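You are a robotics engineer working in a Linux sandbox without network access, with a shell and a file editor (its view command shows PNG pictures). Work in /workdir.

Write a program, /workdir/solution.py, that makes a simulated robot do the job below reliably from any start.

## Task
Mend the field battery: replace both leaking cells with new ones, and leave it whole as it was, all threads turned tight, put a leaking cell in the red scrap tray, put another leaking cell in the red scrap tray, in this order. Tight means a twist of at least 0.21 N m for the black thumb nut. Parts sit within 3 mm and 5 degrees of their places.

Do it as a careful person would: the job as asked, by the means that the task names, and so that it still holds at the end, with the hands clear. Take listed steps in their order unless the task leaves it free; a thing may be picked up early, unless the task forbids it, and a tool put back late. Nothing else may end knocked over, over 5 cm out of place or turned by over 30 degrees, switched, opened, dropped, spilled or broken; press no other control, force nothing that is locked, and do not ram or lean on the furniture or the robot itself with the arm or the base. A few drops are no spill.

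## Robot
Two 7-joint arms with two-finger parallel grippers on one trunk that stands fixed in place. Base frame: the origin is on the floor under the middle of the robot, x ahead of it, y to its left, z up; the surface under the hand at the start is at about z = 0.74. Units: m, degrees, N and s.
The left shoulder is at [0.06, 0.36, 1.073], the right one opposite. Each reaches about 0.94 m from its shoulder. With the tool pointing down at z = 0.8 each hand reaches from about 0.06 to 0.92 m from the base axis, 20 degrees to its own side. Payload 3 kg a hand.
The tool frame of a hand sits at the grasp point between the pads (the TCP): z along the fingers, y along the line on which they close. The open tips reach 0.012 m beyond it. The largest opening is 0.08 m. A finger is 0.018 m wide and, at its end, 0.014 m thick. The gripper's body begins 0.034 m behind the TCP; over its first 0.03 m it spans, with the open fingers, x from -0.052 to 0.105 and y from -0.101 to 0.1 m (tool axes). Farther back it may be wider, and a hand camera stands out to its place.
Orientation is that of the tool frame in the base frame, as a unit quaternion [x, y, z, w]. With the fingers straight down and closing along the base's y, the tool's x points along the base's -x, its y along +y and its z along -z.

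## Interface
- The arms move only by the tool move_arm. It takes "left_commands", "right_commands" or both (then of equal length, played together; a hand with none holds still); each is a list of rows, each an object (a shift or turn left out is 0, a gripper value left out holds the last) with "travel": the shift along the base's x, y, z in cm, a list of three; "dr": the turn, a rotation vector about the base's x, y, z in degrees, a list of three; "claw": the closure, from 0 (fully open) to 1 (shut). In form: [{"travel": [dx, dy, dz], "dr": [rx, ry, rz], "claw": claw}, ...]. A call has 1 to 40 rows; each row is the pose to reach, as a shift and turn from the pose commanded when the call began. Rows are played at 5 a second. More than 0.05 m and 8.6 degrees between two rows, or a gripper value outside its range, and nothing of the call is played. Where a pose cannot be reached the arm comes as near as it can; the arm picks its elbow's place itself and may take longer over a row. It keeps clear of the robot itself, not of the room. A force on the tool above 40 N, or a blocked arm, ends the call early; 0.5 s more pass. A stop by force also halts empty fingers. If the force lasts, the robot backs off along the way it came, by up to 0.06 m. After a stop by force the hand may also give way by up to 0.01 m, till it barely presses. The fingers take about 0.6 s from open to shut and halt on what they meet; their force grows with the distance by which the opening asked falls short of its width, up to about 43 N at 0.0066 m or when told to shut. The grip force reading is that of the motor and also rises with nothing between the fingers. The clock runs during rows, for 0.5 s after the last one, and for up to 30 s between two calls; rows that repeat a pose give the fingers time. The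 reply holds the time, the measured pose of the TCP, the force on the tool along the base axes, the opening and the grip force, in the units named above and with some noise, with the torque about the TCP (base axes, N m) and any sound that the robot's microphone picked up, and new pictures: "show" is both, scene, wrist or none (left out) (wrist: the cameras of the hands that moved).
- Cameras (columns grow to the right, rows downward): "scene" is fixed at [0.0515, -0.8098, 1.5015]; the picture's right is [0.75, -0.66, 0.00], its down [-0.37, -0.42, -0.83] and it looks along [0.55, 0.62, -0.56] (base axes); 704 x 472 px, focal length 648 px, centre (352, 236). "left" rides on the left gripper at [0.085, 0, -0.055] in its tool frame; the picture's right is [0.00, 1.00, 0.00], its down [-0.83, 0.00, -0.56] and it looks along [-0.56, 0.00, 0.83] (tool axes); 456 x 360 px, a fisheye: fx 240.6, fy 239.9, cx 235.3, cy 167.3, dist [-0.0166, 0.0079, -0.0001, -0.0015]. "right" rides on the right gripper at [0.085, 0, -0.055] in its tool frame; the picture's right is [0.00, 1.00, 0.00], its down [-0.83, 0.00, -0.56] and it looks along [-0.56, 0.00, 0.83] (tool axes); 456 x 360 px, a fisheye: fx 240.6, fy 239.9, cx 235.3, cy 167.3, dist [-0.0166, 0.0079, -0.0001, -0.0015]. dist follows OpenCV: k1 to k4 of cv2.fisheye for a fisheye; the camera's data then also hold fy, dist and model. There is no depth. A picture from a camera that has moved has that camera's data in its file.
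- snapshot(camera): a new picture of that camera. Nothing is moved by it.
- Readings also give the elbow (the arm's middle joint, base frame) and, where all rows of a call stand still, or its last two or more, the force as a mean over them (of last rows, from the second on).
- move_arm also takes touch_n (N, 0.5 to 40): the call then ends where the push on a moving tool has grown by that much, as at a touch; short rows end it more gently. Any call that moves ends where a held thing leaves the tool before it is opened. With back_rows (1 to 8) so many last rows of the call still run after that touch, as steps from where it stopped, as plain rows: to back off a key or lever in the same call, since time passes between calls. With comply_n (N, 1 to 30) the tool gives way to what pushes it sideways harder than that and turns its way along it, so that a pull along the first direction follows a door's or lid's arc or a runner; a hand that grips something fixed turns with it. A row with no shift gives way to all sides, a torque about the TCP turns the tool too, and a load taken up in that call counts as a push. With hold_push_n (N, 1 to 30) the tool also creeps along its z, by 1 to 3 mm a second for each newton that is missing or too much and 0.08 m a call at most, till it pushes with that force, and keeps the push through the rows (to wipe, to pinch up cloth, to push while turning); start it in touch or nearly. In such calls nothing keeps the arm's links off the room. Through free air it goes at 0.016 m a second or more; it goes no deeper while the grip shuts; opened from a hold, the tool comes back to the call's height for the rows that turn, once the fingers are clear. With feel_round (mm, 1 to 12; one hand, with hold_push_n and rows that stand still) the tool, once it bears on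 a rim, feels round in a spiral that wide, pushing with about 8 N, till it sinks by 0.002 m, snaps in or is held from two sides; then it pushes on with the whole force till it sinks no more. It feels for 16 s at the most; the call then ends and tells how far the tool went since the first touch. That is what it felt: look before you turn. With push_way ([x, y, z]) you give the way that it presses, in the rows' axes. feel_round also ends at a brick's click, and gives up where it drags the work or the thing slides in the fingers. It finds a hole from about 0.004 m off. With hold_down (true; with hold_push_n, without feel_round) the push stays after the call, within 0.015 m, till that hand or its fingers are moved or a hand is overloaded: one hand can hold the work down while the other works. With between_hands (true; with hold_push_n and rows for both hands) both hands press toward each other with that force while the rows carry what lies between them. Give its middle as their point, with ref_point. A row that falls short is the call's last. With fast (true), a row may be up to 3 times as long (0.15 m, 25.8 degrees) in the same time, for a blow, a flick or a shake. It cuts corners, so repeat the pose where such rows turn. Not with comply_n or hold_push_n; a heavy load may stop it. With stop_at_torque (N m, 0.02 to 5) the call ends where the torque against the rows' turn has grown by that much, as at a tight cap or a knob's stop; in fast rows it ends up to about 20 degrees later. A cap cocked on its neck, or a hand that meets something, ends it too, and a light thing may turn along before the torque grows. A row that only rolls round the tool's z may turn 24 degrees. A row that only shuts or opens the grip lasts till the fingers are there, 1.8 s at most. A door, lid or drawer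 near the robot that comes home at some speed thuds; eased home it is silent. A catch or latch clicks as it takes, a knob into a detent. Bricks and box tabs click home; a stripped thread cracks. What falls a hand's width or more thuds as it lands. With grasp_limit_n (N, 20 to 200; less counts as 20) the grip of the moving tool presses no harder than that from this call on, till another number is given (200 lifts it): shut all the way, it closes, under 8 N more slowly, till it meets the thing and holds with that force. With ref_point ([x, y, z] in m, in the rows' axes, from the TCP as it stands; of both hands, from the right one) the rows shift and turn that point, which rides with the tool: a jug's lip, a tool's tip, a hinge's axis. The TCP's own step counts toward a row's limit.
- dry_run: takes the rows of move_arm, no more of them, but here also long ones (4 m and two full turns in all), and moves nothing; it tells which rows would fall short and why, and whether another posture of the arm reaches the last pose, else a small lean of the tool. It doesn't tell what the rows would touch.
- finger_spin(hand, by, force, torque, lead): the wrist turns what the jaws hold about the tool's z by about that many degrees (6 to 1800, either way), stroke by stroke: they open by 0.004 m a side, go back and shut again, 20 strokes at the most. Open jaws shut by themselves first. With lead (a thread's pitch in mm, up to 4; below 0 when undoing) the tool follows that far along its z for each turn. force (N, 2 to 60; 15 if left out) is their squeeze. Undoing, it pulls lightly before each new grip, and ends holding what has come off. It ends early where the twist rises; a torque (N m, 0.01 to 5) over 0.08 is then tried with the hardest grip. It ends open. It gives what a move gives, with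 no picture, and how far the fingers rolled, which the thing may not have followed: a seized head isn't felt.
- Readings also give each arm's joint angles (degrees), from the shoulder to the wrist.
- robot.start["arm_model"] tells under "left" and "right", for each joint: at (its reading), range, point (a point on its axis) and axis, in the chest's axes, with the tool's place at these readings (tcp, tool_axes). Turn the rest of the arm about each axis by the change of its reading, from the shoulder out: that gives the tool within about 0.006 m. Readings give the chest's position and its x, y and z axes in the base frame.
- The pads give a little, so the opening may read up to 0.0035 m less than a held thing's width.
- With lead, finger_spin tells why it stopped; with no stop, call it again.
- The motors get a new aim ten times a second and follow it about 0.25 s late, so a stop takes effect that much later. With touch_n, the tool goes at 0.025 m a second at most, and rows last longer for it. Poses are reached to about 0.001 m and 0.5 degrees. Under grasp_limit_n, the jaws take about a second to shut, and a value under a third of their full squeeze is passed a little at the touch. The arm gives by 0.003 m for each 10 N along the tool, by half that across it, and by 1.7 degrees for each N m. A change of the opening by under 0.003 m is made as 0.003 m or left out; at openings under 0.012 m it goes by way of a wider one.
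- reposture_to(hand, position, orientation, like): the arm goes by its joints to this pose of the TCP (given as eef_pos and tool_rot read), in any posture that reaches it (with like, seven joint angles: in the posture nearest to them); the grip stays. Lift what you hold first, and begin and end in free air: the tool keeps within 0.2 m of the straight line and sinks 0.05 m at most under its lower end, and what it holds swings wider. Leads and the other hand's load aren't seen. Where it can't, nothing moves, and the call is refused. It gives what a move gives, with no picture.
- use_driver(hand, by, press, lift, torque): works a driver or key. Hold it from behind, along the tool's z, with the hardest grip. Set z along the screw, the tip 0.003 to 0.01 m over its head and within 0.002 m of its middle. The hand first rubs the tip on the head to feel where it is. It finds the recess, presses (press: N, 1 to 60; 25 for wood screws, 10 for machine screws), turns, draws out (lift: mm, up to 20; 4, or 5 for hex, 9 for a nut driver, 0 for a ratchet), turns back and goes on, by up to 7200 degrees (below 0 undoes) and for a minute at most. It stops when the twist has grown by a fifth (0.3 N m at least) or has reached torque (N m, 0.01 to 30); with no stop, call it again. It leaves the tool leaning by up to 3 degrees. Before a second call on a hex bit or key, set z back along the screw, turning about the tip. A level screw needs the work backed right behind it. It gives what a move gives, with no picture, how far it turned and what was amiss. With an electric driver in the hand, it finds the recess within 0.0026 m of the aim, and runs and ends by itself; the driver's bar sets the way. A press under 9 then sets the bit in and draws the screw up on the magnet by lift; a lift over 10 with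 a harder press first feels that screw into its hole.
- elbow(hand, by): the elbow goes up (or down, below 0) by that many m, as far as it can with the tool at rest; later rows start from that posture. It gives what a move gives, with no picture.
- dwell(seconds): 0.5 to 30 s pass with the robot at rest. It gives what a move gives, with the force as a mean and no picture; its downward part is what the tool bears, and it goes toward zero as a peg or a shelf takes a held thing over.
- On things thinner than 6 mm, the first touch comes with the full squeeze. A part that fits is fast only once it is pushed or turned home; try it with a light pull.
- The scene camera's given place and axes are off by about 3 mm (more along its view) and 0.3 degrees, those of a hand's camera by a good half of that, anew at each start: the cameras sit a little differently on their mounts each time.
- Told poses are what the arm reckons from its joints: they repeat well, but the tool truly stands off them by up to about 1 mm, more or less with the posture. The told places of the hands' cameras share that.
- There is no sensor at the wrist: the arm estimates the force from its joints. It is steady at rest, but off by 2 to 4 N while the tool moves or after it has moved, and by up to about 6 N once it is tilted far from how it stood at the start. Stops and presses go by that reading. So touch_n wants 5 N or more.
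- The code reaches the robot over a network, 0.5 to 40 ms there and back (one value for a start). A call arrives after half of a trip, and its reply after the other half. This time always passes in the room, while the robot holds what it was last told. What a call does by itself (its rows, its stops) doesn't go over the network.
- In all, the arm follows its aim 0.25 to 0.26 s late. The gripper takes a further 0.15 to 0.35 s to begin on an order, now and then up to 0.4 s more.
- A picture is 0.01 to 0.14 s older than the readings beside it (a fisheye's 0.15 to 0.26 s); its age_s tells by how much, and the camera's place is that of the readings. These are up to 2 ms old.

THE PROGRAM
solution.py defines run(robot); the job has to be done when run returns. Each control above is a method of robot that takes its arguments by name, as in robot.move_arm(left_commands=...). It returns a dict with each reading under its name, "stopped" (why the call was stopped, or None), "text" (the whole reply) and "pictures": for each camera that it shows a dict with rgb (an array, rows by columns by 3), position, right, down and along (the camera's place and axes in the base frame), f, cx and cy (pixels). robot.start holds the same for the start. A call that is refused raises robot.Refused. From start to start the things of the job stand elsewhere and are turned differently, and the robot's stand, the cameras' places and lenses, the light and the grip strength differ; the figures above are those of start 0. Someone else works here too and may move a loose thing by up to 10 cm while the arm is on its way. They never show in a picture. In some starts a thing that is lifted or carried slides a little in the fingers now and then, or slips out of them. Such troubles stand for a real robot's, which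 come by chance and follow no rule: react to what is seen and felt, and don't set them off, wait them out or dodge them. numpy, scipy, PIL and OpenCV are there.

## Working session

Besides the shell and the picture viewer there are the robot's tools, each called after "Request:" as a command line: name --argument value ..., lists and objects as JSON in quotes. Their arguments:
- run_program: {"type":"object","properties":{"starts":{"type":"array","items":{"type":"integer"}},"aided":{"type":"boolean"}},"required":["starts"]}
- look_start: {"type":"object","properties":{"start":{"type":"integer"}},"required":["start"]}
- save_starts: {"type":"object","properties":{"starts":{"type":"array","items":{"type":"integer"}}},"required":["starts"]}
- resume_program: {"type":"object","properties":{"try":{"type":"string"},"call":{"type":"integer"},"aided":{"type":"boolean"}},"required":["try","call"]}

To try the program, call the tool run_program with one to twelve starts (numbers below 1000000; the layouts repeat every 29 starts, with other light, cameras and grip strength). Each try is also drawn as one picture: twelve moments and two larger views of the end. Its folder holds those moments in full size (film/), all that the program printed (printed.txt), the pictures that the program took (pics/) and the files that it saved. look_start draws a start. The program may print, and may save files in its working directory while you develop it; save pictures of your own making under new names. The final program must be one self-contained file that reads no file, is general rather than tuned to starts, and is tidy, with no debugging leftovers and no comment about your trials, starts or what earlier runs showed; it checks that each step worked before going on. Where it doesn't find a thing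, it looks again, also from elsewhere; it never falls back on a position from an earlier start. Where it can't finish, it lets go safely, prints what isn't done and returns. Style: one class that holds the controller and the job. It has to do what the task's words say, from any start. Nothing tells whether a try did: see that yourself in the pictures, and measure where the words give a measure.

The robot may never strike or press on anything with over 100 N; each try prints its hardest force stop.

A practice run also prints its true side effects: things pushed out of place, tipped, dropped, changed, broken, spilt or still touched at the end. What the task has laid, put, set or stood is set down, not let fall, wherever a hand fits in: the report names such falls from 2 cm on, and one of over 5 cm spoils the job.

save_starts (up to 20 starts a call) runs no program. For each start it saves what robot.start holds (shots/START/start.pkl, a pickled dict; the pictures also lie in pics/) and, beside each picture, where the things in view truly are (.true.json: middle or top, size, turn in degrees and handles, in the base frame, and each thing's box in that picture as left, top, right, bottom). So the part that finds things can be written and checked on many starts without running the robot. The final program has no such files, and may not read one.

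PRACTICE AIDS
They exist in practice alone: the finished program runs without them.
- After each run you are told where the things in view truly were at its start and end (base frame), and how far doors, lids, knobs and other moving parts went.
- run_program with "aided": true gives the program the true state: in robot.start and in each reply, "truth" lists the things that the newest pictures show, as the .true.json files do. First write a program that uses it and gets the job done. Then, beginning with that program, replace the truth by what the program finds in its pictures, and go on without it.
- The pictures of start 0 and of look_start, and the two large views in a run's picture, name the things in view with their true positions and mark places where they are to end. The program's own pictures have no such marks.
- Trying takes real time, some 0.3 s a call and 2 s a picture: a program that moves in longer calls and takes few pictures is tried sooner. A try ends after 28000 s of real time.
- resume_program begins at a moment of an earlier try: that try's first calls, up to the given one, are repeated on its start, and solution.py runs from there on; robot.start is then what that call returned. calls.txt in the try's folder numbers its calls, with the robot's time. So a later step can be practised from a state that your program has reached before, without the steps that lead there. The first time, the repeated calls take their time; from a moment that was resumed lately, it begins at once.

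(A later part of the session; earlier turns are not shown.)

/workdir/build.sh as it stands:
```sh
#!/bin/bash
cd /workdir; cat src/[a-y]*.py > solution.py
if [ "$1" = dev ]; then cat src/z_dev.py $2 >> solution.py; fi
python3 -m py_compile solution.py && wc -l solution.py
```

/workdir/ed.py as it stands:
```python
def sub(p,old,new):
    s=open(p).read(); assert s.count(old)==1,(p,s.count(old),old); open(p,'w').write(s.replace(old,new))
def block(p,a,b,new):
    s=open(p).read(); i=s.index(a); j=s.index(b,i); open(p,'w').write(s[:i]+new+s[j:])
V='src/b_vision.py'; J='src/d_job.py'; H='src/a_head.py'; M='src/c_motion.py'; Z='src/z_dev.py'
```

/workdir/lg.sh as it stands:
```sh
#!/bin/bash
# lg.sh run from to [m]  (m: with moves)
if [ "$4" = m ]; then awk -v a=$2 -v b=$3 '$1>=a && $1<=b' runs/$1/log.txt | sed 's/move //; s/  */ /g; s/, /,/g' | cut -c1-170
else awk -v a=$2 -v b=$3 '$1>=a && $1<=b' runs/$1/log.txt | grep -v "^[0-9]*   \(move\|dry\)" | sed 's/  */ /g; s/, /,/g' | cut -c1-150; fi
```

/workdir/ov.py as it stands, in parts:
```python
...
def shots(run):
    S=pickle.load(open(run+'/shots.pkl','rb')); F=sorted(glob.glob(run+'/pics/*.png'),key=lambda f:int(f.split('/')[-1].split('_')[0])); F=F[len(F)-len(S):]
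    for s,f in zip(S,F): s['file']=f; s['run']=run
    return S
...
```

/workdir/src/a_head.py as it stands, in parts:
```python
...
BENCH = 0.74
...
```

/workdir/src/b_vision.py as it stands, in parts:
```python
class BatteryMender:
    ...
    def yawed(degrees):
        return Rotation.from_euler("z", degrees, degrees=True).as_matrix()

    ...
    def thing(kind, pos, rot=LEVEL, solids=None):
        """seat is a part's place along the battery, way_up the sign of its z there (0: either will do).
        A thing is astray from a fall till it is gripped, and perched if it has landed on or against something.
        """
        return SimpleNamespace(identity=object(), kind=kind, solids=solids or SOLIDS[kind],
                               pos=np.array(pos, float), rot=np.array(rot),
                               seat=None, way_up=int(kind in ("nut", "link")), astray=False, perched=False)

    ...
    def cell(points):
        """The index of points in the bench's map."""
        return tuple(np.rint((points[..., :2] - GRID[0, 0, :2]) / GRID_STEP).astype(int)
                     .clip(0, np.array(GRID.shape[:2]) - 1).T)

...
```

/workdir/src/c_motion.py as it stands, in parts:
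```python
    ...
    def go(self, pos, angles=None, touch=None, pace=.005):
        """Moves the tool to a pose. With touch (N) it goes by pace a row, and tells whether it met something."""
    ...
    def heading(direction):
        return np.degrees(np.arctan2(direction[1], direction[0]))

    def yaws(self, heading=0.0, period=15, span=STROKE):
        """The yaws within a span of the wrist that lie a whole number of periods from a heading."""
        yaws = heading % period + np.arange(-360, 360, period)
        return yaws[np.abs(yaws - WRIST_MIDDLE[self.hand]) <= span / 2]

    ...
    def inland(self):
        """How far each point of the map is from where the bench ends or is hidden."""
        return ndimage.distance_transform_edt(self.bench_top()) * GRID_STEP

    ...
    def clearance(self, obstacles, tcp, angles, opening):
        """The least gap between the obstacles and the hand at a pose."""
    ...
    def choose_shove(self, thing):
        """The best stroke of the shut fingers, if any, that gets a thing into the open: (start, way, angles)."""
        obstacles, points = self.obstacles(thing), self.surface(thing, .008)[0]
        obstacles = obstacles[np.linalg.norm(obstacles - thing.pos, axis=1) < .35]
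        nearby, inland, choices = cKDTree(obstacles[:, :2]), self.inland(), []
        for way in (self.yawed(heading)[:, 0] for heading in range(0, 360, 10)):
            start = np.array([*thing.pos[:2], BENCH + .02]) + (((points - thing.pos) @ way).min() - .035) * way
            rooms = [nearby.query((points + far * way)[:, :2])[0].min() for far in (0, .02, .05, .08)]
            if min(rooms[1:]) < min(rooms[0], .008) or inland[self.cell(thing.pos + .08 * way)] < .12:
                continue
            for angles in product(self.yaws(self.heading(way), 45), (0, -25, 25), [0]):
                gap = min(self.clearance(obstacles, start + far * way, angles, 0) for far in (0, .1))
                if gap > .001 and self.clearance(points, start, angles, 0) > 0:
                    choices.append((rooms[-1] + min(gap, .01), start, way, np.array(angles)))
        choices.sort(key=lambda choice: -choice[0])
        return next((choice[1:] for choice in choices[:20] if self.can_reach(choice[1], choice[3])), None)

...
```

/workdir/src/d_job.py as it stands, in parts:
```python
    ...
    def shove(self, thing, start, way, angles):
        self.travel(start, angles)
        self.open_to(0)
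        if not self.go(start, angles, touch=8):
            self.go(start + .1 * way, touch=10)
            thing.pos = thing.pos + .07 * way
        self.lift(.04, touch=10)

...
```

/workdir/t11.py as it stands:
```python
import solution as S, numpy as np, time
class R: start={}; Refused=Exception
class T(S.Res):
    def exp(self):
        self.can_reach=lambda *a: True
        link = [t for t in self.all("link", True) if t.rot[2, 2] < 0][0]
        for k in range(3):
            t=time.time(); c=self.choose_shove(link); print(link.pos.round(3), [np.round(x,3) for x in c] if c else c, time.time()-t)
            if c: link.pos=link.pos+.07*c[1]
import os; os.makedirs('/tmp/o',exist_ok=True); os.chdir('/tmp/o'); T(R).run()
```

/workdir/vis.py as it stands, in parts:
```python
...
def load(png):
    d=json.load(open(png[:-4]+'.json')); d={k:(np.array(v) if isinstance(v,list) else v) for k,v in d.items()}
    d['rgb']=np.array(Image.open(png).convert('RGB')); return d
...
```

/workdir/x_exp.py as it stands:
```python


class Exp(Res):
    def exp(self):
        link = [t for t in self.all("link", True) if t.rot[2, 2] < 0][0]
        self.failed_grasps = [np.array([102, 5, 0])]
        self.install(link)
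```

View /workdir/v/a.png

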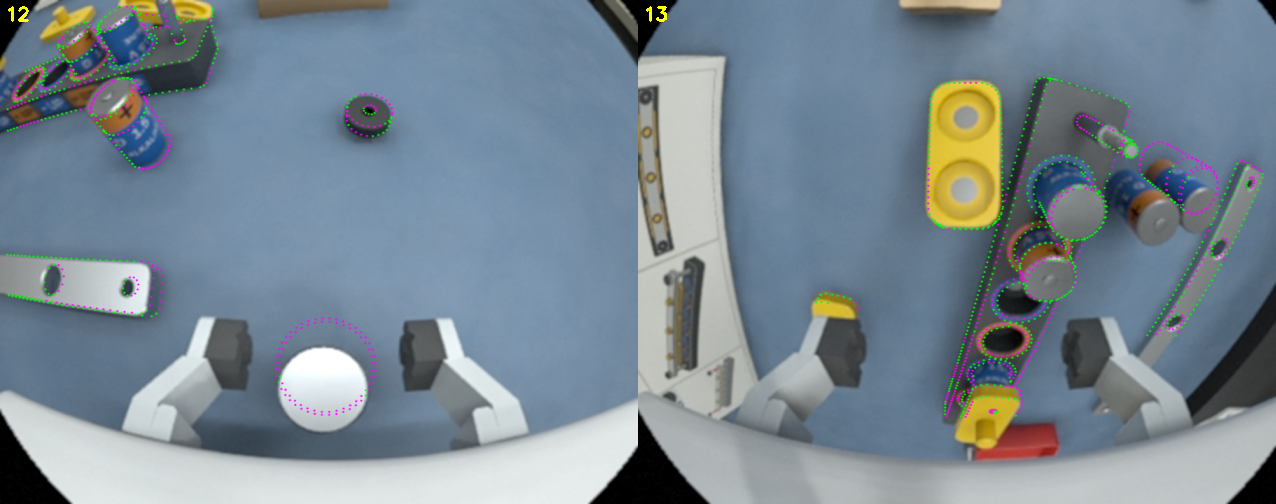

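```bash
cd /workdir && ./lg.sh 039_start21 40 56 m | grep -v dry; python3 - <<'EOF'
import pickle,numpy as np
S=pickle.load(open('/workdir/runs/039_start21/shots.pkl','rb'))
for i in (11,12,13,14,15):
    print(i,[(np.round(t['centre'],3).tolist(),t['tilt']) for t in S[i]['truth'] if 'blue' in t['name'] and t['centre'][0]<.56],[np.round(t['pos'],3).tolist() for t in S[i]['things'] if t['kind']=='new cell' and t['pos'][0]<.56])
EOF
```

```text
40 r t695.2 4r [0.0,0.0,10.43] -> [0.6842,-0.0047,0.8907] [-171.9,-19.8,-0.1] F[-1.5,0.3,-1.7] T-0.05 w0.0321 j7 -174.1 
40 park new cell [right] t695.2
42 r t696.1 2r [0.0,0.0,1.51] -> [0.6844,-0.0044,0.9059] [-171.9,-19.8,-0.1] F[-0.1,1.1,-3.0] T0.03 w0.0321 j7 -173.8 
43 r t699.7 11r [-31.42,-21.99,-0.01] -> [0.3709,-0.2245,0.9062] [179.5,54.8,-0.5] F[-0.8,1.3,-0.1] T-0.04 w0.0321 j7 -202.8 
44 look #11
44 grip new cell 0.66 [-16.3,-0.2,9.7] pitch 54.8 tilt 10.4 err [1.4,-0.2,-4.7] tilt 164
45 r t705.0 22r [-0.14,0.03,-10.8] {'touch_n': 8} -> [0.3687,-0.2237,0.7972] [-179.7,54.6,0.3] F[-1.9,1.2,1.0] T0.09 w0.0321 j7 -197.8 
46 r t707.8 15r [0.0,0.0,-2.2] {'touch_n': 6} -> [0.3686,-0.2242,0.7858] [-179.7,54.6,0.3] F[-1.0,0.6,1.5] T0.11 w0.0321 j7 -193.2 ["stopped in row 11 (right hand): the f
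47 r t708.9 1r [] 0.39 -> [0.3686,-0.2242,0.7858] [-179.7,54.6,0.3] F[-1.0,0.4,1.5] T0.11 w0.049 j7 -193.2 
48 r t709.8 2r [0.0,0.0,3.0] -> [0.3685,-0.2246,0.8156] [-179.7,54.6,0.3] F[-0.3,1.8,1.3] T-0.18 w0.049 j7 -193.0 
49 look #12
49 fit new cell 0.53 at [0.3586,-0.2231,0.7678] h-90.0 up -1.0 moved [-8.5,1.0,-5.2] err [-0.4,-0.1,5.8] tilt 180
49 search new cell False 0.51 [0.3586,-0.2231,0.7678] up -1.00 err [-0.4,-0.1,5.8] tilt 180 0.0s
49 take link [right] t709.8
50 r t711.2 4r [0.0,0.0,8.51] -> [0.369,-0.2238,0.9005] [-179.7,54.6,0.3] F[-0.4,0.5,2.5] T-0.02 w0.049 j7 -194.3 
51 grasp [-5.0,25.0,23.0] [102.0,5.0,0.0] w0.0418 o0.066 gap -0.009 easy False merit -0.303 0.7s
52 r t715.0 13r [27.47,17.64,0.02] -> [0.6444,-0.0476,0.9014] [102.1,5.2,0.2] F[-1.8,0.5,0.4] T0.15 w0.049 j7 -107.2 
53 r t716.1 1r [] 0.1775000000000001 -> [0.6439,-0.0477,0.9012] [102.1,5.2,0.2] F[-1.7,1.2,0.4] T0.21 w0.0659 j7 -107.2 
54 look #13
54 fit link 0.93 at [0.6496,-0.0728,0.7687] h-78.9 up -0.9 moved [0.4,-0.3,0.0] err [1.4,1.0,-0.2] tilt 149
54 search link False 0.93 [0.6496,-0.0728,0.7687] up -0.86 err [1.4,1.0,-0.2] tilt 149 0.5s
55 r t717.7 2r [0.07,0.01,0.0] -> [0.6442,-0.0472,0.9013] [101.0,4.8,-0.1] F[-0.8,2.0,0.5] T0.02 w0.0659 j7 -106.4 
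56 r t721.6 17r [0.04,-0.04,-8.11] {'touch_n': 8} -> [0.645,-0.0474,0.8206] [101.1,5.2,0.2] F[-1.1,0.8,2.5] T0.15 w0.0659 j7 -106.5 
11 [([0.503, -0.095, 0.77], 0), ([0.368, -0.224, 0.892], 164)] [[0.503, -0.096, 0.77], [0.369, -0.224, 0.892]]
12 [([0.503, -0.095, 0.77], 0), ([0.359, -0.223, 0.762], 180)] [[0.503, -0.096, 0.77], [0.367, -0.224, 0.773]]
13 [([0.524, -0.067, 0.77], 0), ([0.496, -0.084, 0.77], 180)] [[0.503, -0.096, 0.77], [0.359, -0.223, 0.768]]
14 [([0.524, -0.067, 0.77], 0), ([0.496, -0.084, 0.77], 180)] [[0.503, -0.096, 0.77], [0.359, -0.223, 0.768]]
15 [([0.524, -0.067, 0.77], 0), ([0.496, -0.084, 0.77], 180)] [[0.503, -0.096, 0.77], [0.359, -0.223, 0.768]]
```

```bash
cd /workdir && python3 - <<'EOF'
from ed import *
sub(M, '''                if gap > .001 and self.clearance(points, start, angles, 0) > 0:
                    choices.append((rooms[-1] + min(gap, .01), start, way, np.array(angles)))
''', '''                if gap > -.003 and self.clearance(points, start, angles, 0) > 0:
                    choices.append((rooms[-1] + 5 * min(gap, .004), start, way, np.array(angles)))
''')
EOF
./build.sh dev "x_res.py x_exp.py"; python3 t11.py
```

```text
1676 solution.py
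[ 0.649 -0.073  0.769] [array([ 0.636, -0.149,  0.76 ]), array([0.174, 0.985, 0.   ]), array([170., -25.,   0.])] 1.6624979972839355
[ 0.661 -0.004  0.769] [array([ 0.661, -0.081,  0.76 ]), array([0., 1., 0.]), array([180.,   0.,   0.])] 1.776155710220337
[0.661 0.066 0.769] [array([ 0.661, -0.011,  0.76 ]), array([0., 1., 0.]), array([-0., 25.,  0.])] 1.36082124710083
```

```bash
cd /workdir && python3 - <<'EOF'
from ed import *
block(M, "        for way in (self.yawed(heading)[:, 0] for heading in range(0, 360, 10)):", "        choices.sort(key", '''        for way in (self.yawed(heading)[:, 0] for heading in range(0, 360, 10)):
            rooms = [nearby.query((points + far * way)[:, :2])[0].min() for far in (0, .02, .05, .08)]
            if min(rooms[1:]) < min(rooms[0], .008) or inland[self.cell(thing.pos + .08 * way)] < .12:
                continue
            rear = np.array([*thing.pos[:2], BENCH + .02]) + ((points - thing.pos) @ way).min() * way
            for back, *angles in product((.014, .035), self.yaws(self.heading(way), 45), (0, -25, 25), [0]):
                start = rear - back * way
                gap = min(self.clearance(obstacles, start + far * way, angles, 0) for far in (0, .09))
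                if gap > -.003 and self.clearance(points, start, angles, 0) > 0:
                    choices.append((rooms[-1] + 5 * min(gap, .004), start, way, np.array(angles)))
''')
sub(J, '''            self.go(start + .1 * way, touch=10)
''', '''            self.go(start + .09 * way, touch=10)
''')
EOF
./build.sh dev "x_res.py x_exp.py"; python3 t11.py
```

```text
1677 solution.py
[ 0.649 -0.073  0.769] [array([ 0.636, -0.149,  0.76 ]), array([0.174, 0.985, 0.   ]), array([170., -25.,   0.])] 2.0465381145477295
[ 0.661 -0.004  0.769] [array([ 0.661, -0.081,  0.76 ]), array([0., 1., 0.]), array([180.,   0.,   0.])] 2.2098031044006348
[0.661 0.066 0.769] [array([ 0.661, -0.011,  0.76 ]), array([0., 1., 0.]), array([-0., 25.,  0.])] 1.7039601802825928
```

Request:
resume_program --try "039_start21" --call 473 --aided true

```text
start 21: the program ran to its end; ended at 860 s after 101 calls; force stops 0; side effects: none; picture: runs/040_start21/film.png
truly, at the start (base frame, m): blue dry cell middle [0.585, 0.165, 0.778], turned -90.0 degrees; blue dry cell middle [0.585, 0.119, 0.778], turned -90.0 degrees; blue dry cell middle [0.503, -0.095, 0.77], turned -121.0 degrees; blue dry cell middle [0.682, -0.188, 0.776], turned -81.0 degrees; blue dry cell middle [0.585, -0.019, 0.778], turned -90.0 degrees; blue dry cell middle [0.585, -0.065, 0.778], turned -90.0 degrees; yellow cell link middle [0.585, 0.142, 0.819], turned -90.0 degrees; yellow cell link middle [0.585, 0.05, 0.819], turned -90.0 degrees; yellow cell link middle [0.585, -0.042, 0.819], turned -90.0 degrees; clamp bar middle [0.585, 0.05, 0.82], turned -90.0 degrees; black thumb nut middle [0.585, 0.21, 0.833], turned -90.0 degrees; black thumb nut middle [0.585, -0.11, 0.833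], turned -90.0 degrees; leaking cell middle [0.585, 0.073, 0.778], turned -90.0 degrees; leaking cell middle [0.585, 0.027, 0.778], turned -90.0 degrees; cells scrap top [0.493, 0.331, 0.744], turned -79.0 degrees; red scrap tray middle [0.493, 0.331, 0.76], turned -79.0 degrees
truly, at the end (base frame, m): blue dry cell middle [0.585, 0.165, 0.778], turned -90.0 degrees; blue dry cell middle [0.585, 0.119, 0.778], turned -90.0 degrees; blue dry cell middle [0.503, -0.095, 0.77], turned -121.0 degrees; blue dry cell middle [0.358, -0.221, 0.77], turned -116.0 degrees; blue dry cell middle [0.584, -0.019, 0.778], turned -90.0 degrees; blue dry cell middle [0.585, -0.065, 0.778], turned -90.0 degrees; yellow cell link middle [0.585, 0.142, 0.819], turned -90.0 degrees; yellow cell link middle [0.736, 0.128, 0.758], turned -90.0 degrees; yellow cell link middle [0.584, -0.042, 0.819], turned -90.0 degrees; clamp bar middle [0.401, 0.049, 0.746], turned -90.0 degrees; black thumb nut middle [0.479, 0.127, 0.748], turned -102.0 degrees; black thumb nut middle [0.515, -0.25, 0.748], turned -166.0 degrees; leaking cell middle [0.353, 0.432, 0.77], turned -90.0 degrees; leaking cell middle [0.465, 0.481, 0.77], turned -90.0 degrees; cells scrap top [0.493, 0.331, 0.744], turned -79.0 degrees; cell holder middle [0.585, 0.05, 0.789], turned -90.0 degrees
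Trouble: the link had to be moved clear first.
```

```bash
cd /workdir && ./lg.sh 040_start21 0 400 | grep -v "look #\|fit \|search .* False\|seated" | cut -c1-140; cat dr.py | head -30
```

```text
0 take link [right] t716.0
1 grasp [-5.0,25.0,23.0] [102.0,40.0,0.0] w0.0418 o0.066 gap -0.011 easy False merit -0.305 0.7s
2 shove link [right] t716.0
7 !! take: the link had to be moved clear first
7 recover link [right] t734.7
33 search link True 0.60 [0.698,-0.0021,0.7615] up -0.50 err [-0.0,0.9,-0.3] tilt 120 6.2s
34 take link [right] t773.4
36 grasp [10.0,22.0,12.0] [66.0,15.0,0.0] w0.0126 o0.037 gap 0.024 easy False merit -0.045 0.4s
47 park link [right] t790.9
51 grip link 0.16 [20.1,-0.4,15.1] pitch 0.0 tilt 90.0 err [-7.9,-0.9,5.9] tilt 110
56 search link True 0.67 [0.5061,-0.3956,0.7615] up -0.50 err [0.2,-0.6,-0.3] tilt 120 0.6s
56 take link [right] t803.5
58 grasp [-0.0,24.0,12.0] [90.0,35.0,0.0] w0.0126 o0.037 gap 0.036 easy False merit -0.035 0.2s
69 park link [right] t819.9
73 grip link 0.29 [12.8,0.1,25.0] pitch 0.0 tilt 90.0 err [-7.2,-0.8,2.2] tilt 106
78 search link True 0.86 [0.5385,-0.3962,0.7465] up 1.00 err [-0.5,-0.2,0.0] tilt 0 0.6s
78 take link [right] t831.3
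80 grasp [0.0,0.0,7.0] [75.0,0.0,0.0] w0.0418 o0.066 gap 0.067 easy True merit 0.080 0.1s
91 seat link [right] t847.8
93 grip link 0.60 [0.3,-0.2,6.6] pitch -0.2 tilt 0.0 err [0.3,-0.2,0.5] tilt 0
96 grip link 0.61 [0.2,-0.2,6.6] pitch -0.2 tilt 0.0 err [-0.0,0.6,-0.1] tilt 0
# python3 dr.py 024 [start] : drops and what followed
import sys,glob,re
for d in sorted(glob.glob(f'runs/{sys.argv[1]}_start'+(sys.argv[2] if len(sys.argv)>2 else '*')),key=lambda d:int(d.split('start')[1])):
    try: L=open(d+'/log.txt').read().split('\n')
    except FileNotFoundError: continue
    print('==',d[5:]); last=None; want=0; n=0; shot=0
    for l in L:
        w=l.split()
        if len(w)<2: continue
        if w[1]=='look': shot=w[2]
        t=re.sub(r'\s+',' ',l).replace(', ',',')
        if w[1]=='DROP': print(t.replace(' from battery','')); want=1; n=0; last='slipped'
        elif w[1]=='!!':
            key=t.split(': ',1)[1]
            if key!=last and not ('slipped' in key and last=='slipped') and n<5: print('   ',t[:100],shot); n+=1
            last=key; want=1
        elif w[1]=='search' and want and n<5: print('       ',t[:130],shot); want=0; last=None
        elif w[1]=='seated' and want and 'True' in t: print('       ',t[:130],shot); want=0; last=None
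        elif w[1].startswith('Trace'): print('CRASH',L[-3:])
        if 'passed its limit' in l or 'crack' in l: print(w[0],'FORCE STOP/CRACK')
```

```bash
cd /workdir
rm -rf src_040; cp -r src src_040; sed -i "s/if 'passed its limit' in l or 'crack' in l: print(w\[0\],'FORCE STOP\/CRACK')/if 'passed its limit' in l or 'crack' in l or 'leant' in l: print(w[0],'FORCE STOP\/CRACK\/LEANT',l[-160:])/" dr.py; ./build.sh dev x_drop.py
```

```text
1663 solution.py
```

Request:
run_program --starts '[32,33,34,35,36,37,38,39]' --aided true

```text
start 32: the program ran to its end; ended at 1358 s after 929 calls; force stops 0; side effects: none; picture: runs/041_start32/film.png
truly, at the start (base frame, m): blue dry cell middle [0.635, 0.115, 0.778], turned -90.0 degrees; blue dry cell middle [0.635, 0.069, 0.778], turned -90.0 degrees; blue dry cell middle [0.733, -0.036, 0.77], turned -55.0 degrees; blue dry cell middle [0.48, -0.173, 0.776], turned -59.0 degrees; blue dry cell middle [0.635, -0.069, 0.778], turned -90.0 degrees; blue dry cell middle [0.635, -0.115, 0.778], turned -90.0 degrees; yellow cell link middle [0.635, 0.092, 0.819], turned -90.0 degrees; yellow cell link middle [0.635, 0.0, 0.819], turned -90.0 degrees; yellow cell link middle [0.635, -0.092, 0.819], turned -90.0 degrees; clamp bar middle [0.635, 0.0, 0.82], turned -90.0 degrees; black thumb nut middle [0.635, 0.16, 0.833], turned -90.0 degrees; black thumb nut middle [0.635, -0.16, 0.833], turned -90.0 degrees; leaking cell middle [0.635, 0.023, 0.778], turned -90.0 degrees; leaking cell middle [0.635, -0.023, 0.778], turned -90.0 degrees; cells scrap top [0.508, 0.181, 0.744], turned -116.0 degrees; spare cell block middle [0.496, -0.2, 0.755], turned -59.0 degrees
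truly, at the end (base frame, m): blue dry cell middle [0.633, 0.115, 0.778], turned -90.0 degrees; blue dry cell middle [0.633, 0.07, 0.778], turned -90.0 degrees; blue dry cell middle [0.633, 0.023, 0.778], turned -155.0 degrees; blue dry cell middle [0.634, -0.023, 0.778], turned -28.0 degrees; blue dry cell middle [0.633, -0.069, 0.778], turned -90.0 degrees; blue dry cell middle [0.633, -0.114, 0.778], turned -90.0 degrees; yellow cell link middle [0.633, 0.092, 0.819], turned -90.0 degrees; yellow cell link middle [0.633, 0.0, 0.819], turned -90.0 degrees; yellow cell link middle [0.633, -0.091, 0.819], turned -90.0 degrees; clamp bar middle [0.633, 0.001, 0.82], turned -90.0 degrees; black thumb nut middle [0.634, 0.161, 0.833], turned 33.0 degrees; black thumb nut middle [0.634, -0.159, 0.833], turned 126.0 degrees; leaking cell middle [0.52, 0.205, 0.774], turned -90.0 degrees; leaking cell middle [0.496, 0.156, 0.774], turned -75.0 degrees; cells scrap top [0.508, 0.181, 0.744], turned -116.0 degrees; spare cell block middle [0.496, -0.2, 0.755], turned -59.0 degrees
Trouble: the nut slipped out of the fingers.
Trouble: the nut is not where it was.
Trouble: the bar slipped out of the fingers.
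Trouble: the new cell slipped out of the fingers.
Trouble: the new cell slipped out of the fingers.
Trouble: there is no room to put the new cell down.
Trouble: the link slipped out of the fingers.
A nut is tight at 0.58 N m.
A nut is tight at 0.50 N m.
The battery is mended, both cells are in the tray.
t 1357.6 cpu 99

start 33: the program ran to its end; ended at 2229 s after 1509 calls; force stops 0; side effects: none; picture: runs/041_start33/film.png
truly, at the start (base frame, m): blue dry cell middle [0.585, 0.165, 0.778], turned -90.0 degrees; blue dry cell middle [0.585, 0.119, 0.778], turned -90.0 degrees; blue dry cell middle [0.628, -0.262, 0.77], turned 161.0 degrees; blue dry cell middle [0.487, -0.156, 0.776], turned -106.0 degrees; blue dry cell middle [0.585, -0.019, 0.778], turned -90.0 degrees; blue dry cell middle [0.585, -0.065, 0.778], turned -90.0 degrees; yellow cell link middle [0.585, 0.142, 0.819], turned -90.0 degrees; yellow cell link middle [0.585, 0.05, 0.819], turned -90.0 degrees; yellow cell link middle [0.585, -0.042, 0.819], turned -90.0 degrees; clamp bar middle [0.585, 0.05, 0.82], turned -90.0 degrees; black thumb nut middle [0.585, 0.21, 0.833], turned -90.0 degrees; black thumb nut middle [0.585, -0.11, 0.833], turned -90.0 degrees; leaking cell middle [0.585, 0.073, 0.778], turned -90.0 degrees; leaking cell middle [0.585, 0.027, 0.778], turned -90.0 degrees; cells scrap top [0.551, 0.383, 0.744], turned -87.0 degrees; spare cell block middle [0.478, -0.187, 0.755], turned -106.0 degrees
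truly, at the end (base frame, m): blue dry cell middle [0.584, 0.165, 0.778], turned -90.0 degrees; blue dry cell middle [0.584, 0.119, 0.778], turned -90.0 degrees; blue dry cell middle [0.584, 0.073, 0.778], turned -165.0 degrees; blue dry cell middle [0.584, 0.027, 0.778], turned -91.0 degrees; blue dry cell middle [0.585, -0.019, 0.778], turned -90.0 degrees; blue dry cell middle [0.585, -0.065, 0.778], turned -89.0 degrees; yellow cell link middle [0.584, 0.142, 0.819], turned -90.0 degrees; yellow cell link middle [0.584, 0.05, 0.819], turned -90.0 degrees; yellow cell link middle [0.585, -0.042, 0.819], turned -89.0 degrees; clamp bar middle [0.584, 0.051, 0.82], turned -90.0 degrees; black thumb nut middle [0.584, 0.21, 0.834], turned -70.0 degrees; leaking cell middle [0.704, 0.449, 0.77], turned -90.0 degrees; leaking cell middle [0.704, 0.336, 0.77], turned -45.0 degrees; cells scrap top [0.551, 0.383, 0.744], turned -87.0 degrees; red scrap tray middle [0.551, 0.383, 0.76], turned -87.0 degrees; spare cell block middle [0.478, -0.187, 0.755], turned -106.0 degrees
Trouble: the nut slipped out of the fingers.
Trouble: the nut slipped out of the fingers.
Trouble: the nut slipped out of the fingers.
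Trouble: the nut slipped out of the fingers.
Trouble: the nut is not where it was.
Trouble: the nut is not where it was.
Trouble: the link slipped out of the fingers.
Trouble: the link slipped out of the fingers.
Trouble: the link is not where it was.
Trouble: the link slipped out of the fingers.
Trouble: the link is not where it was.
Trouble: the link slipped out of the fingers.
Trouble: the new cell slipped out of the fingers.
Trouble: the link slipped out of the fingers.
Trouble: the fingers missed the nut.
Trouble: the nut is not where it was.
Trouble: the nut is nowhere to be seen.
Trouble: something is in the way to the nut.
Trouble: the fingers missed the nut.
Trouble: the nut is not where it was.
Trouble: the nut is not where it was.
Trouble: the fingers missed the nut.
Trouble: the nut is not where it was.
Trouble: the nut is not where it was.
Trouble: the nut is not where it was.
Trouble: the nut is not where it was.
Trouble: the nut is not where it was.
Giving up: the nut could not be put in place.
Not done: mend the battery; put a leaking cell in the tray; put another leaking cell in the tray.
t 2228.8 cpu 272

start 34: the program ran to its end; ended at 1585 s after 1019 calls; force stops 0; side effects: none; picture: runs/041_start34/film.png
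truly, at the start (base frame, m): blue dry cell middle [0.685, 0.065, 0.778], turned -90.0 degrees; blue dry cell middle [0.685, 0.019, 0.778], turned -90.0 degrees; blue dry cell middle [0.681, -0.495, 0.77], turned 7.0 degrees; blue dry cell middle [0.779, -0.195, 0.776], turned -101.0 degrees; blue dry cell middle [0.685, -0.119, 0.778], turned -90.0 degrees; blue dry cell middle [0.685, -0.165, 0.778], turned -90.0 degrees; yellow cell link middle [0.685, 0.042, 0.819], turned -90.0 degrees; yellow cell link middle [0.685, -0.05, 0.819], turned -90.0 degrees; yellow cell link middle [0.685, -0.142, 0.819], turned -90.0 degrees; clamp bar middle [0.685, -0.05, 0.82], turned -90.0 degrees; black thumb nut middle [0.685, 0.11, 0.833], turned -90.0 degrees; black thumb nut middle [0.685, -0.21, 0.833], turned -90.0 degrees; leaking cell middle [0.685, -0.027, 0.778], turned -90.0 degrees; leaking cell middle [0.685, -0.073, 0.778], turned -90.0 degrees; cells scrap top [0.558, 0.237, 0.744], turned -82.0 degrees; red scrap tray middle [0.558, 0.237, 0.76], turned -82.0 degrees
truly, at the end (base frame, m): blue dry cell middle [0.683, 0.065, 0.778], turned -90.0 degrees; blue dry cell middle [0.683, 0.019, 0.778], turned -90.0 degrees; blue dry cell middle [0.681, -0.495, 0.77], turned 7.0 degrees; blue dry cell middle [0.689, -0.077, 0.793], turned -146.0 degrees; blue dry cell middle [0.683, -0.119, 0.778], turned -90.0 degrees; blue dry cell middle [0.684, -0.165, 0.778], turned -90.0 degrees; yellow cell link middle [0.683, 0.042, 0.819], turned -90.0 degrees; yellow cell link middle [0.545, -0.496, 0.758], turned -35.0 degrees; yellow cell link middle [0.684, -0.142, 0.819], turned -90.0 degrees; clamp bar middle [0.513, -0.177, 0.746], turned -88.0 degrees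; black thumb nut middle [0.535, 0.061, 0.748], turned -3.0 degrees; black thumb nut middle [0.592, -0.24, 0.748], turned 120.0 degrees; leaking cell middle [0.48, 0.385, 0.77], turned -90.0 degrees; leaking cell middle [0.593, 0.403, 0.77], turned -90.0 degrees; cells scrap top [0.558, 0.237, 0.744], turned -82.0 degrees; red scrap tray middle [0.558, 0.237, 0.76], turned -82.0 degrees
Trouble: the nut slipped out of the fingers.
Trouble: the nut slipped out of the fingers.
Trouble: the nut slipped out of the fingers.
Trouble: the bar slipped out of the fingers.
Trouble: the link slipped out of the fingers.
Trouble: the leaking cell slipped out of the fingers.
Trouble: the new cell slipped out of the fingers.
Trouble: the new cell is nowhere to be seen.
Trouble: the new cell is nowhere to be seen.
Trouble: the new cell is nowhere to be seen.
Trouble: the new cell is nowhere to be seen.
Trouble: the new cell is nowhere to be seen.
Trouble: the new cell is nowhere to be seen.
Trouble: the new cell is nowhere to be seen.
Trouble: the new cell is nowhere to be seen.
Trouble: the new cell is nowhere to be seen.
Trouble: the new cell is nowhere to be seen.
Trouble: the new cell is nowhere to be seen.
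Giving up: the new cell could not be put in place.
Not done: mend the battery; put a leaking cell in the tray; put another leaking cell in the tray.
t 1584.7 cpu 147

start 35: the program ran to its end; ended at 1785 s after 1229 calls; force stops 0; side effects: none; picture: runs/041_start35/film.png
truly, at the start (base frame, m): blue dry cell middle [0.585, 0.165, 0.778], turned -90.0 degrees; blue dry cell middle [0.585, 0.119, 0.778], turned -90.0 degrees; blue dry cell middle [0.618, -0.32, 0.77], turned -89.0 degrees; blue dry cell middle [0.538, -0.207, 0.776], turned -114.0 degrees; blue dry cell middle [0.585, -0.019, 0.778], turned -90.0 degrees; blue dry cell middle [0.585, -0.065, 0.778], turned -90.0 degrees; yellow cell link middle [0.585, 0.142, 0.819], turned -90.0 degrees; yellow cell link middle [0.585, 0.05, 0.819], turned -90.0 degrees; yellow cell link middle [0.585, -0.042, 0.819], turned -90.0 degrees; clamp bar middle [0.585, 0.05, 0.82], turned -90.0 degrees; black thumb nut middle [0.585, 0.21, 0.833], turned -90.0 degrees; black thumb nut middle [0.585, -0.11, 0.833], turned -90.0 degrees; leaking cell middle [0.585, 0.073, 0.778], turned -90.0 degrees; leaking cell middle [0.585, 0.027, 0.778], turned -90.0 degrees; cells scrap top [0.547, 0.334, 0.744], turned 17.0 degrees; spare cell block middle [0.525, -0.237, 0.755], turned -114.0 degrees
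truly, at the end (base frame, m): blue dry cell middle [0.584, 0.166, 0.778], turned -90.0 degrees; blue dry cell middle [0.584, 0.12, 0.778], turned -90.0 degrees; blue dry cell middle [0.583, 0.074, 0.778], turned -74.0 degrees; blue dry cell middle [0.583, 0.028, 0.778], turned -84.0 degrees; blue dry cell middle [0.583, -0.018, 0.778], turned -90.0 degrees; blue dry cell middle [0.583, -0.064, 0.778], turned -90.0 degrees; yellow cell link middle [0.585, 0.144, 0.819], turned -90.0 degrees; yellow cell link middle [0.583, 0.051, 0.819], turned -90.0 degrees; yellow cell link middle [0.583, -0.041, 0.819], turned -90.0 degrees; clamp bar middle [0.584, 0.052, 0.82], turned -90.0 degrees; black thumb nut middle [0.584, 0.211, 0.833], turned 171.0 degrees; black thumb nut middle [0.583, -0.109, 0.833], turned 4.0 degrees; leaking cell middle [0.573, 0.341, 0.774], turned -135.0 degrees; leaking cell middle [0.523, 0.327, 0.774], turned -90.0 degrees; cells scrap top [0.547, 0.334, 0.744], turned 17.0 degrees; red scrap tray middle [0.547, 0.334, 0.76], turned 17.0 degrees
Trouble: the nut slipped out of the fingers.
Trouble: the link slipped out of the fingers.
Trouble: the link slipped out of the fingers.
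Trouble: something is in the way to the link.
Trouble: something is in the way to the link.
Trouble: something is in the way to the link.
Trouble: something is in the way to the link.
Trouble: something is in the way to the link.
Trouble: the link slipped out of the fingers.
Trouble: the bar slipped out of the fingers.
Trouble: the bar had to be moved clear first.
Trouble: the fingers missed the link.
Trouble: the link slipped out of the fingers.
A nut is tight at 0.31 N m.
A nut is tight at 0.39 N m.
The battery is mended, both cells are in the tray.
t 1785.5 cpu 174

start 36: the program ran to its end; ended at 1241 s after 855 calls; force stops 0; side effects: none; picture: runs/041_start36/film.png
truly, at the start (base frame, m): blue dry cell middle [0.635, 0.065, 0.778], turned -90.0 degrees; blue dry cell middle [0.635, 0.019, 0.778], turned -90.0 degrees; blue dry cell middle [0.467, -0.303, 0.77], turned -91.0 degrees; blue dry cell middle [0.744, -0.337, 0.776], turned -68.0 degrees; blue dry cell middle [0.635, -0.119, 0.778], turned -90.0 degrees; blue dry cell middle [0.635, -0.165, 0.778], turned -90.0 degrees; yellow cell link middle [0.635, 0.042, 0.819], turned -90.0 degrees; yellow cell link middle [0.635, -0.05, 0.819], turned -90.0 degrees; yellow cell link middle [0.635, -0.142, 0.819], turned -90.0 degrees; clamp bar middle [0.635, -0.05, 0.82], turned -90.0 degrees; black thumb nut middle [0.635, 0.11, 0.833], turned -90.0 degrees; black thumb nut middle [0.635, -0.21, 0.833], turned -90.0 degrees; leaking cell middle [0.635, -0.027, 0.778], turned -90.0 degrees; leaking cell middle [0.635, -0.073, 0.778], turned -90.0 degrees; cells scrap top [0.668, 0.286, 0.744], turned -84.0 degrees; red scrap tray middle [0.668, 0.286, 0.76], turned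 -84.0 degrees
truly, at the end (base frame, m): blue dry cell middle [0.634, 0.066, 0.778], turned -91.0 degrees; blue dry cell middle [0.633, 0.02, 0.778], turned -91.0 degrees; blue dry cell middle [0.633, -0.026, 0.778], turned 80.0 degrees; blue dry cell middle [0.633, -0.072, 0.778], turned -99.0 degrees; blue dry cell middle [0.632, -0.118, 0.778], turned -90.0 degrees; blue dry cell middle [0.632, -0.164, 0.778], turned -90.0 degrees; yellow cell link middle [0.633, 0.043, 0.819], turned -92.0 degrees; yellow cell link middle [0.633, -0.049, 0.819], turned -89.0 degrees; yellow cell link middle [0.632, -0.141, 0.819], turned -91.0 degrees; clamp bar middle [0.632, -0.05, 0.82], turned -90.0 degrees; black thumb nut middle [0.634, 0.111, 0.833], turned 22.0 degrees; black thumb nut middle [0.632, -0.209, 0.833], turned 129.0 degrees; leaking cell middle [0.664, 0.314, 0.774], turned -91.0 degrees; leaking cell middle [0.667, 0.259, 0.774], turned -75.0 degrees; cells scrap top [0.668, 0.286, 0.744], turned -84.0 degrees; red scrap tray middle [0.668, 0.286, 0.76], turned -84.0 degrees
Trouble: the link slipped out of the fingers.
Trouble: the link slipped out of the fingers.
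Trouble: the new cell slipped out of the fingers.
Trouble: the new cell slipped out of the fingers.
Trouble: the bar slipped out of the fingers.
A nut is tight at 0.45 N m.
A nut is tight at 0.32 N m.
The battery is mended, both cells are in the tray.
t 1240.8 cpu 83

start 37: the program ran to its end; ended at 2211 s after 1442 calls; force stops 0; side effects: none; picture: runs/041_start37/film.png
truly, at the start (base frame, m): blue dry cell middle [0.685, 0.115, 0.778], turned -90.0 degrees; blue dry cell middle [0.685, 0.069, 0.778], turned -90.0 degrees; blue dry cell middle [0.789, -0.228, 0.77], turned -92.0 degrees; blue dry cell middle [0.631, -0.26, 0.776], turned -119.0 degrees; blue dry cell middle [0.685, -0.069, 0.778], turned -90.0 degrees; blue dry cell middle [0.685, -0.115, 0.778], turned -90.0 degrees; yellow cell link middle [0.685, 0.092, 0.819], turned -90.0 degrees; yellow cell link middle [0.685, 0.0, 0.819], turned -90.0 degrees; yellow cell link middle [0.685, -0.092, 0.819], turned -90.0 degrees; clamp bar middle [0.685, 0.0, 0.82], turned -90.0 degrees; black thumb nut middle [0.685, 0.16, 0.833], turned -90.0 degrees; black thumb nut middle [0.685, -0.16, 0.833], turned -90.0 degrees; leaking cell middle [0.685, 0.023, 0.778], turned -90.0 degrees; leaking cell middle [0.685, -0.023, 0.778], turned -90.0 degrees; cells scrap top [0.597, 0.308, 0.744], turned -65.0 degrees; red scrap tray middle [0.597, 0.308, 0.76], turned -65.0 degrees
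truly, at the end (base frame, m): blue dry cell middle [0.688, 0.125, 0.778], turned -90.0 degrees; blue dry cell middle [0.688, 0.078, 0.778], turned -91.0 degrees; blue dry cell middle [0.687, 0.032, 0.778], turned 85.0 degrees; blue dry cell middle [0.687, -0.014, 0.778], turned -89.0 degrees; blue dry cell middle [0.686, -0.06, 0.778], turned -87.0 degrees; blue dry cell middle [0.686, -0.106, 0.778], turned -84.0 degrees; yellow cell link middle [0.689, 0.102, 0.819], turned -90.0 degrees; yellow cell link middle [0.769, 0.477, 0.758], turned 89.0 degrees; yellow cell link middle [0.465, -0.287, 0.758], turned -105.0 degrees; clamp bar middle [0.518, -0.035, 0.746], turned -104.0 degrees; black thumb nut middle [0.589, 0.094, 0.748], turned 90.0 degrees; black thumb nut middle [0.577, -0.112, 0.748], turned 116.0 degrees; leaking cell middle [0.594, 0.494, 0.77], turned -89.0 degrees; leaking cell middle [0.439, 0.26, 0.77], turned -81.0 degrees; cells scrap top [0.597, 0.308, 0.744], turned -65.0 degrees; red scrap tray middle [0.597, 0.308, 0.76], turned -65.0 degrees
Trouble: the nut slipped out of the fingers.
Trouble: the new cell slipped out of the fingers.
Trouble: the holder is not where it was.
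Trouble: the new cell slipped out of the fingers.
Trouble: the new cell is nowhere to be seen.
Trouble: the new cell is nowhere to be seen.
Trouble: the new cell is nowhere to be seen.
Trouble: the new cell slipped out of the fingers.
Trouble: the link slipped out of the fingers.
Trouble: the link slipped out of the fingers.
Trouble: the link slipped out of the fingers.
Trouble: the link slipped out of the fingers.
Trouble: the link slipped out of the fingers.
Trouble: the link is not where it was.
Trouble: the link slipped out of the fingers.
Trouble: the holder is not where it was.
Trouble: the link slipped out of the fingers.
Trouble: the holder is not where it was.
Trouble: the holder is not where it was.
Trouble: the holder is not where it was.
Trouble: the holder is not where it was.
Trouble: the holder is not where it was.
Trouble: the link does not come to rest where it should.
Trouble: the link is nowhere to be seen.
Giving up: the link could not be put in place.
Not done: mend the battery; put a leaking cell in the tray; put another leaking cell in the tray.
t 2211.0 cpu 328

start 38: the program ran to its end; ended at 1731 s after 1160 calls; force stops 0; side effects: cells leaky0 was dropped, not set down; leaking cell was let fall 14 cm into its place; picture: runs/041_start38/film.png
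truly, at the start (base frame, m): blue dry cell middle [0.585, 0.115, 0.778], turned -90.0 degrees; blue dry cell middle [0.585, 0.069, 0.778], turned -90.0 degrees; blue dry cell middle [0.716, -0.344, 0.77], turned 138.0 degrees; blue dry cell middle [0.688, -0.192, 0.776], turned -107.0 degrees; blue dry cell middle [0.585, -0.069, 0.778], turned -90.0 degrees; blue dry cell middle [0.585, -0.115, 0.778], turned -90.0 degrees; yellow cell link middle [0.585, 0.092, 0.819], turned -90.0 degrees; yellow cell link middle [0.585, 0.0, 0.819], turned -90.0 degrees; yellow cell link middle [0.585, -0.092, 0.819], turned -90.0 degrees; clamp bar middle [0.585, 0.0, 0.82], turned -90.0 degrees; black thumb nut middle [0.585, 0.16, 0.833], turned -90.0 degrees; black thumb nut middle [0.585, -0.16, 0.833], turned -90.0 degrees; leaking cell middle [0.585, 0.023, 0.778], turned -90.0 degrees; leaking cell middle [0.585, -0.023, 0.778], turned -90.0 degrees; cells scrap top [0.71, 0.235, 0.744], turned -102.0 degrees; red scrap tray middle [0.71, 0.235, 0.76], turned -102.0 degrees
truly, at the end (base frame, m): blue dry cell middle [0.585, 0.114, 0.778], turned -90.0 degrees; blue dry cell middle [0.585, 0.068, 0.778], turned -90.0 degrees; blue dry cell middle [0.585, 0.023, 0.778], turned 148.0 degrees; blue dry cell middle [0.585, -0.024, 0.778], turned -62.0 degrees; blue dry cell middle [0.585, -0.07, 0.778], turned -90.0 degrees; blue dry cell middle [0.585, -0.116, 0.778], turned -90.0 degrees; yellow cell link middle [0.586, 0.091, 0.819], turned -90.0 degrees; yellow cell link middle [0.585, -0.001, 0.819], turned -89.0 degrees; yellow cell link middle [0.586, -0.093, 0.819], turned -90.0 degrees; clamp bar middle [0.586, 0.0, 0.82], turned -90.0 degrees; black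 thumb nut middle [0.585, 0.159, 0.833], turned 41.0 degrees; black thumb nut middle [0.585, -0.161, 0.833], turned 44.0 degrees; leaking cell middle [0.645, 0.119, 0.756], turned 52.0 degrees; leaking cell middle [0.704, 0.209, 0.774], turned -89.0 degrees; cells scrap top [0.71, 0.236, 0.744], turned -103.0 degrees
Trouble: the nut slipped out of the fingers.
Trouble: the nut is not where it was.
Trouble: the new cell slipped out of the fingers.
Trouble: the link slipped out of the fingers.
A nut is tight at 0.36 N m.
A nut is tight at 0.45 N m.
Trouble: the leaking cell slipped out of the fingers.
Trouble: something is in the way to the leaking cell.
Trouble: something is in the way to the leaking cell.
Trouble: something is in the way to the leaking cell.
Trouble: something is in the way to the leaking cell.
Trouble: something is in the way to the leaking cell.
Trouble: something is in the way to the leaking cell.
Trouble: something is in the way to the leaking cell.
Trouble: something is in the way to the leaking cell.
Trouble: something is in the way to the leaking cell.
Trouble: something is in the way to the leaking cell.
Trouble: something is in the way to the leaking cell.
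Giving up: the leaking cell could not be put in place.
Not done: put another leaking cell in the tray.
t 1730.7 cpu 164

start 39: the program ran to its end; ended at 793 s after 489 calls; force stops 0; side effects: cells nut0 on the floor; picture: runs/041_start39/film.png
truly, at the start (base frame, m): blue dry cell middle [0.585, 0.115, 0.778], turned -90.0 degrees; blue dry cell middle [0.585, 0.069, 0.778], turned -90.0 degrees; blue dry cell middle [0.642, -0.245, 0.77], turned 51.0 degrees; blue dry cell middle [0.502, -0.235, 0.776], turned -87.0 degrees; blue dry cell middle [0.585, -0.069, 0.778], turned -90.0 degrees; blue dry cell middle [0.585, -0.115, 0.778], turned -90.0 degrees; yellow cell link middle [0.585, 0.092, 0.819], turned -90.0 degrees; yellow cell link middle [0.585, 0.0, 0.819], turned -90.0 degrees; yellow cell link middle [0.585, -0.092, 0.819], turned -90.0 degrees; clamp bar middle [0.585, 0.0, 0.82], turned -90.0 degrees; black thumb nut middle [0.585, 0.16, 0.833], turned -90.0 degrees; black thumb nut middle [0.585, -0.16, 0.833], turned -90.0 degrees; leaking cell middle [0.585, 0.023, 0.778], turned -90.0 degrees; leaking cell middle [0.585, -0.023, 0.778], turned -90.0 degrees; cells scrap top [0.715, 0.246, 0.744], turned -113.0 degrees; leaflet middle [0.887, -0.119, 0.873], turned -111.0 degrees
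truly, at the end (base frame, m): blue dry cell middle [0.585, 0.115, 0.778], turned -90.0 degrees; blue dry cell middle [0.585, 0.069, 0.778], turned -90.0 degrees; blue dry cell middle [0.642, -0.245, 0.77], turned 51.0 degrees; blue dry cell middle [0.502, -0.235, 0.776], turned -87.0 degrees; blue dry cell middle [0.585, -0.069, 0.778], turned -90.0 degrees; blue dry cell middle [0.585, -0.115, 0.778], turned -90.0 degrees; yellow cell link middle [0.585, 0.092, 0.819], turned -90.0 degrees; yellow cell link middle [0.586, 0.0, 0.819], turned -90.0 degrees; yellow cell link middle [0.585, -0.092, 0.819], turned -90.0 degrees; clamp bar middle [0.585, 0.0, 0.82], turned -90.0 degrees; black thumb nut middle [0.48, -0.096, 0.748], turned -63.0 degrees; leaking cell middle [0.585, 0.023, 0.778], turned -90.0 degrees; leaking cell middle [0.585, -0.023, 0.778], turned -90.0 degrees; cells scrap top [0.715, 0.246, 0.744], turned -113.0 degrees; spare cell block middle [0.503, -0.267, 0.755], turned -87.0 degrees
Trouble: the nut slipped out of the fingers.
Trouble: the fingers missed the nut.
Trouble: the nut is not where it was.
Trouble: the nut is not where it was.
Trouble: the nut is not where it was.
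Trouble: the nut is not where it was.
Trouble: the nut is not where it was.
Trouble: the nut is not where it was.
Trouble: the nut is not where it was.
Trouble: the nut is not where it was.
Trouble: the nut is not where it was.
Trouble: the nut is not where it was.
Giving up: the nut could not be put in place.
Not done: mend the battery; put a leaking cell in the tray; put another leaking cell in the tray.
t 793.4 cpu 120
```

```bash
cd /workdir; python3 dr.py 041 33 | cut -c1-125; python3 dr.py 041 39 | cut -c1-125
```

```text
== 041_start33
89 DROP nut at [-0.055,-0.103,0.134]
        115 search nut True 0.88 [0.4949,-0.029,0.7475] up -1.00 err [-0.1,1.0,-0.5] tilt 180 2.8s #23
127 DROP nut at [-0.09,-0.081,0.026]
        154 search nut True 0.86 [0.4949,-0.0282,0.7475] up -1.00 err [-0.1,0.8,-0.5] tilt 180 2.5s #34
170 DROP nut at [-0.177,-0.091,0.142]
        196 search nut True 0.93 [0.4143,-0.0872,0.7475] up 1.00 err [0.3,0.8,-0.5] tilt 0 2.8s #45
276 DROP nut at [-0.038,0.154,0.134]
        302 search nut False 0.03 PERCHED [0.545,0.2039,0.8676] up 1.00 err [113.0,282.9,119.6] tilt 0 4.6s #61
    328 !! take: the nut is not where it was #71
        355 search nut True 0.67 PERCHED [0.4318,-0.0783,0.7517] up -1.00 err [-0.2,0.7,3.7] tilt 0 5.2s #79
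    376 !! park: the nut is not where it was #84
        402 search nut False 0.00 [0.432,-0.0784,0.7475] up 1.00 err [44.0,-316.4,-0.5] tilt 0 1.3s #92
456 DROP link at [0.0,0.0,0.088]
        483 search nut False 0.00 [0.432,-0.0784,0.7475] up 1.00 err [-16.0,-302.4,-0.5] tilt 0 1.4s #113
498 DROP link at [-0.078,-0.123,0.134]
        525 search nut False 0.00 [0.432,-0.0784,0.7475] up 1.00 err [-16.0,-302.4,-0.5] tilt 0 1.5s #124
    548 !! park: the link is not where it was #129
        574 search nut True 0.50 [0.4783,-0.1311,0.7475] up 1.00 err [30.3,-355.1,-0.5] tilt 0 0.7s #137
613 DROP link at [0.0,-0.093,0.136]
        639 seated link True err [-0.1,0.1,-0.0] tilt 0 #154
    676 !! take: the link is not where it was #163
        701 search link True 0.75 [0.3828,0.4593,0.7615] up -0.50 err [-0.2,0.3,-0.3] tilt 120 1.6s #171
719 DROP link at [-0.199,0.409,0.071]
        746 search link True 0.76 PERCHED [0.3684,0.5104,0.7605] up -0.47 err [0.1,-0.6,-0.9] tilt 120 5.0s #183
    876 !! take: the new cell slipped out of the fingers #213
        902 search nut False 0.18 [0.4781,-0.1315,0.7475] up 1.00 err [30.1,-355.5,-0.5] tilt 0 1.5s #221
    939 !! take: the link slipped out of the fingers #230
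        964 search link True 0.80 [0.4508,0.5062,0.7465] up 1.00 err [-0.2,0.2,0.0] tilt 0 2.1s #238
    1023 !! take: the fingers missed the nut #253
        1049 search nut True 0.59 PERCHED [0.3527,0.2258,0.7519] up -1.00 err [-0.3,-0.2,3.9] tilt 0 4.5s #261
    1130 !! take: the nut is not where it was #271
        1155 search nut False 0.17 [0.4774,-0.1318,0.7475] up 1.00 err [-106.6,-341.8,-86.5] tilt 0 4.8s #279
    1174 !! recover: the nut is nowhere to be seen #287
CRASH ['1508   move r t2225.5 1r [] 0.13874999999999993  -> [0.5863, -0.1239, 0.876] [-89.7, 45.0, -0.3] F[-0.7, -1.2, -1.3] 
== 041_start39
154 DROP nut at [-0.022,0.172,0.134]
        180 search nut True 0.63 PERCHED [0.5868,0.1727,0.7824] up 0.04 err [106.8,268.7,34.4] tilt 0 4.0s #28
    190 !! take: the fingers missed the nut #30
        214 search nut True 0.65 PERCHED [0.5881,0.173,0.7669] up 0.04 err [108.1,269.0,18.9] tilt 0 3.7s #37
    219 !! take: the nut is not where it was #38
        242 search nut True 0.50 PERCHED [0.5881,0.1755,0.7801] up 0.16 err [108.1,271.5,32.1] tilt 0 4.3s #45
    247 !! take: the nut is not where it was #46
        272 search nut True 0.62 PERCHED [0.5871,0.1729,0.7752] up 0.06 err [107.1,268.9,27.2] tilt 0 5.1s #54
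    277 !! take: the nut is not where it was #55
        302 search nut True 0.57 PERCHED [0.5833,0.1723,0.7825] up 0.05 err [103.3,268.3,34.5] tilt 0 4.9s #63
    307 !! take: the nut is not where it was #64
CRASH ['488   move l t790.0 1r [] 0.13749999999999996  -> [0.5872, 0.176, 0.8756] [90.5, 45.0, 0.1] F[-0.5, -1.5, 0.1] T0.09 
```

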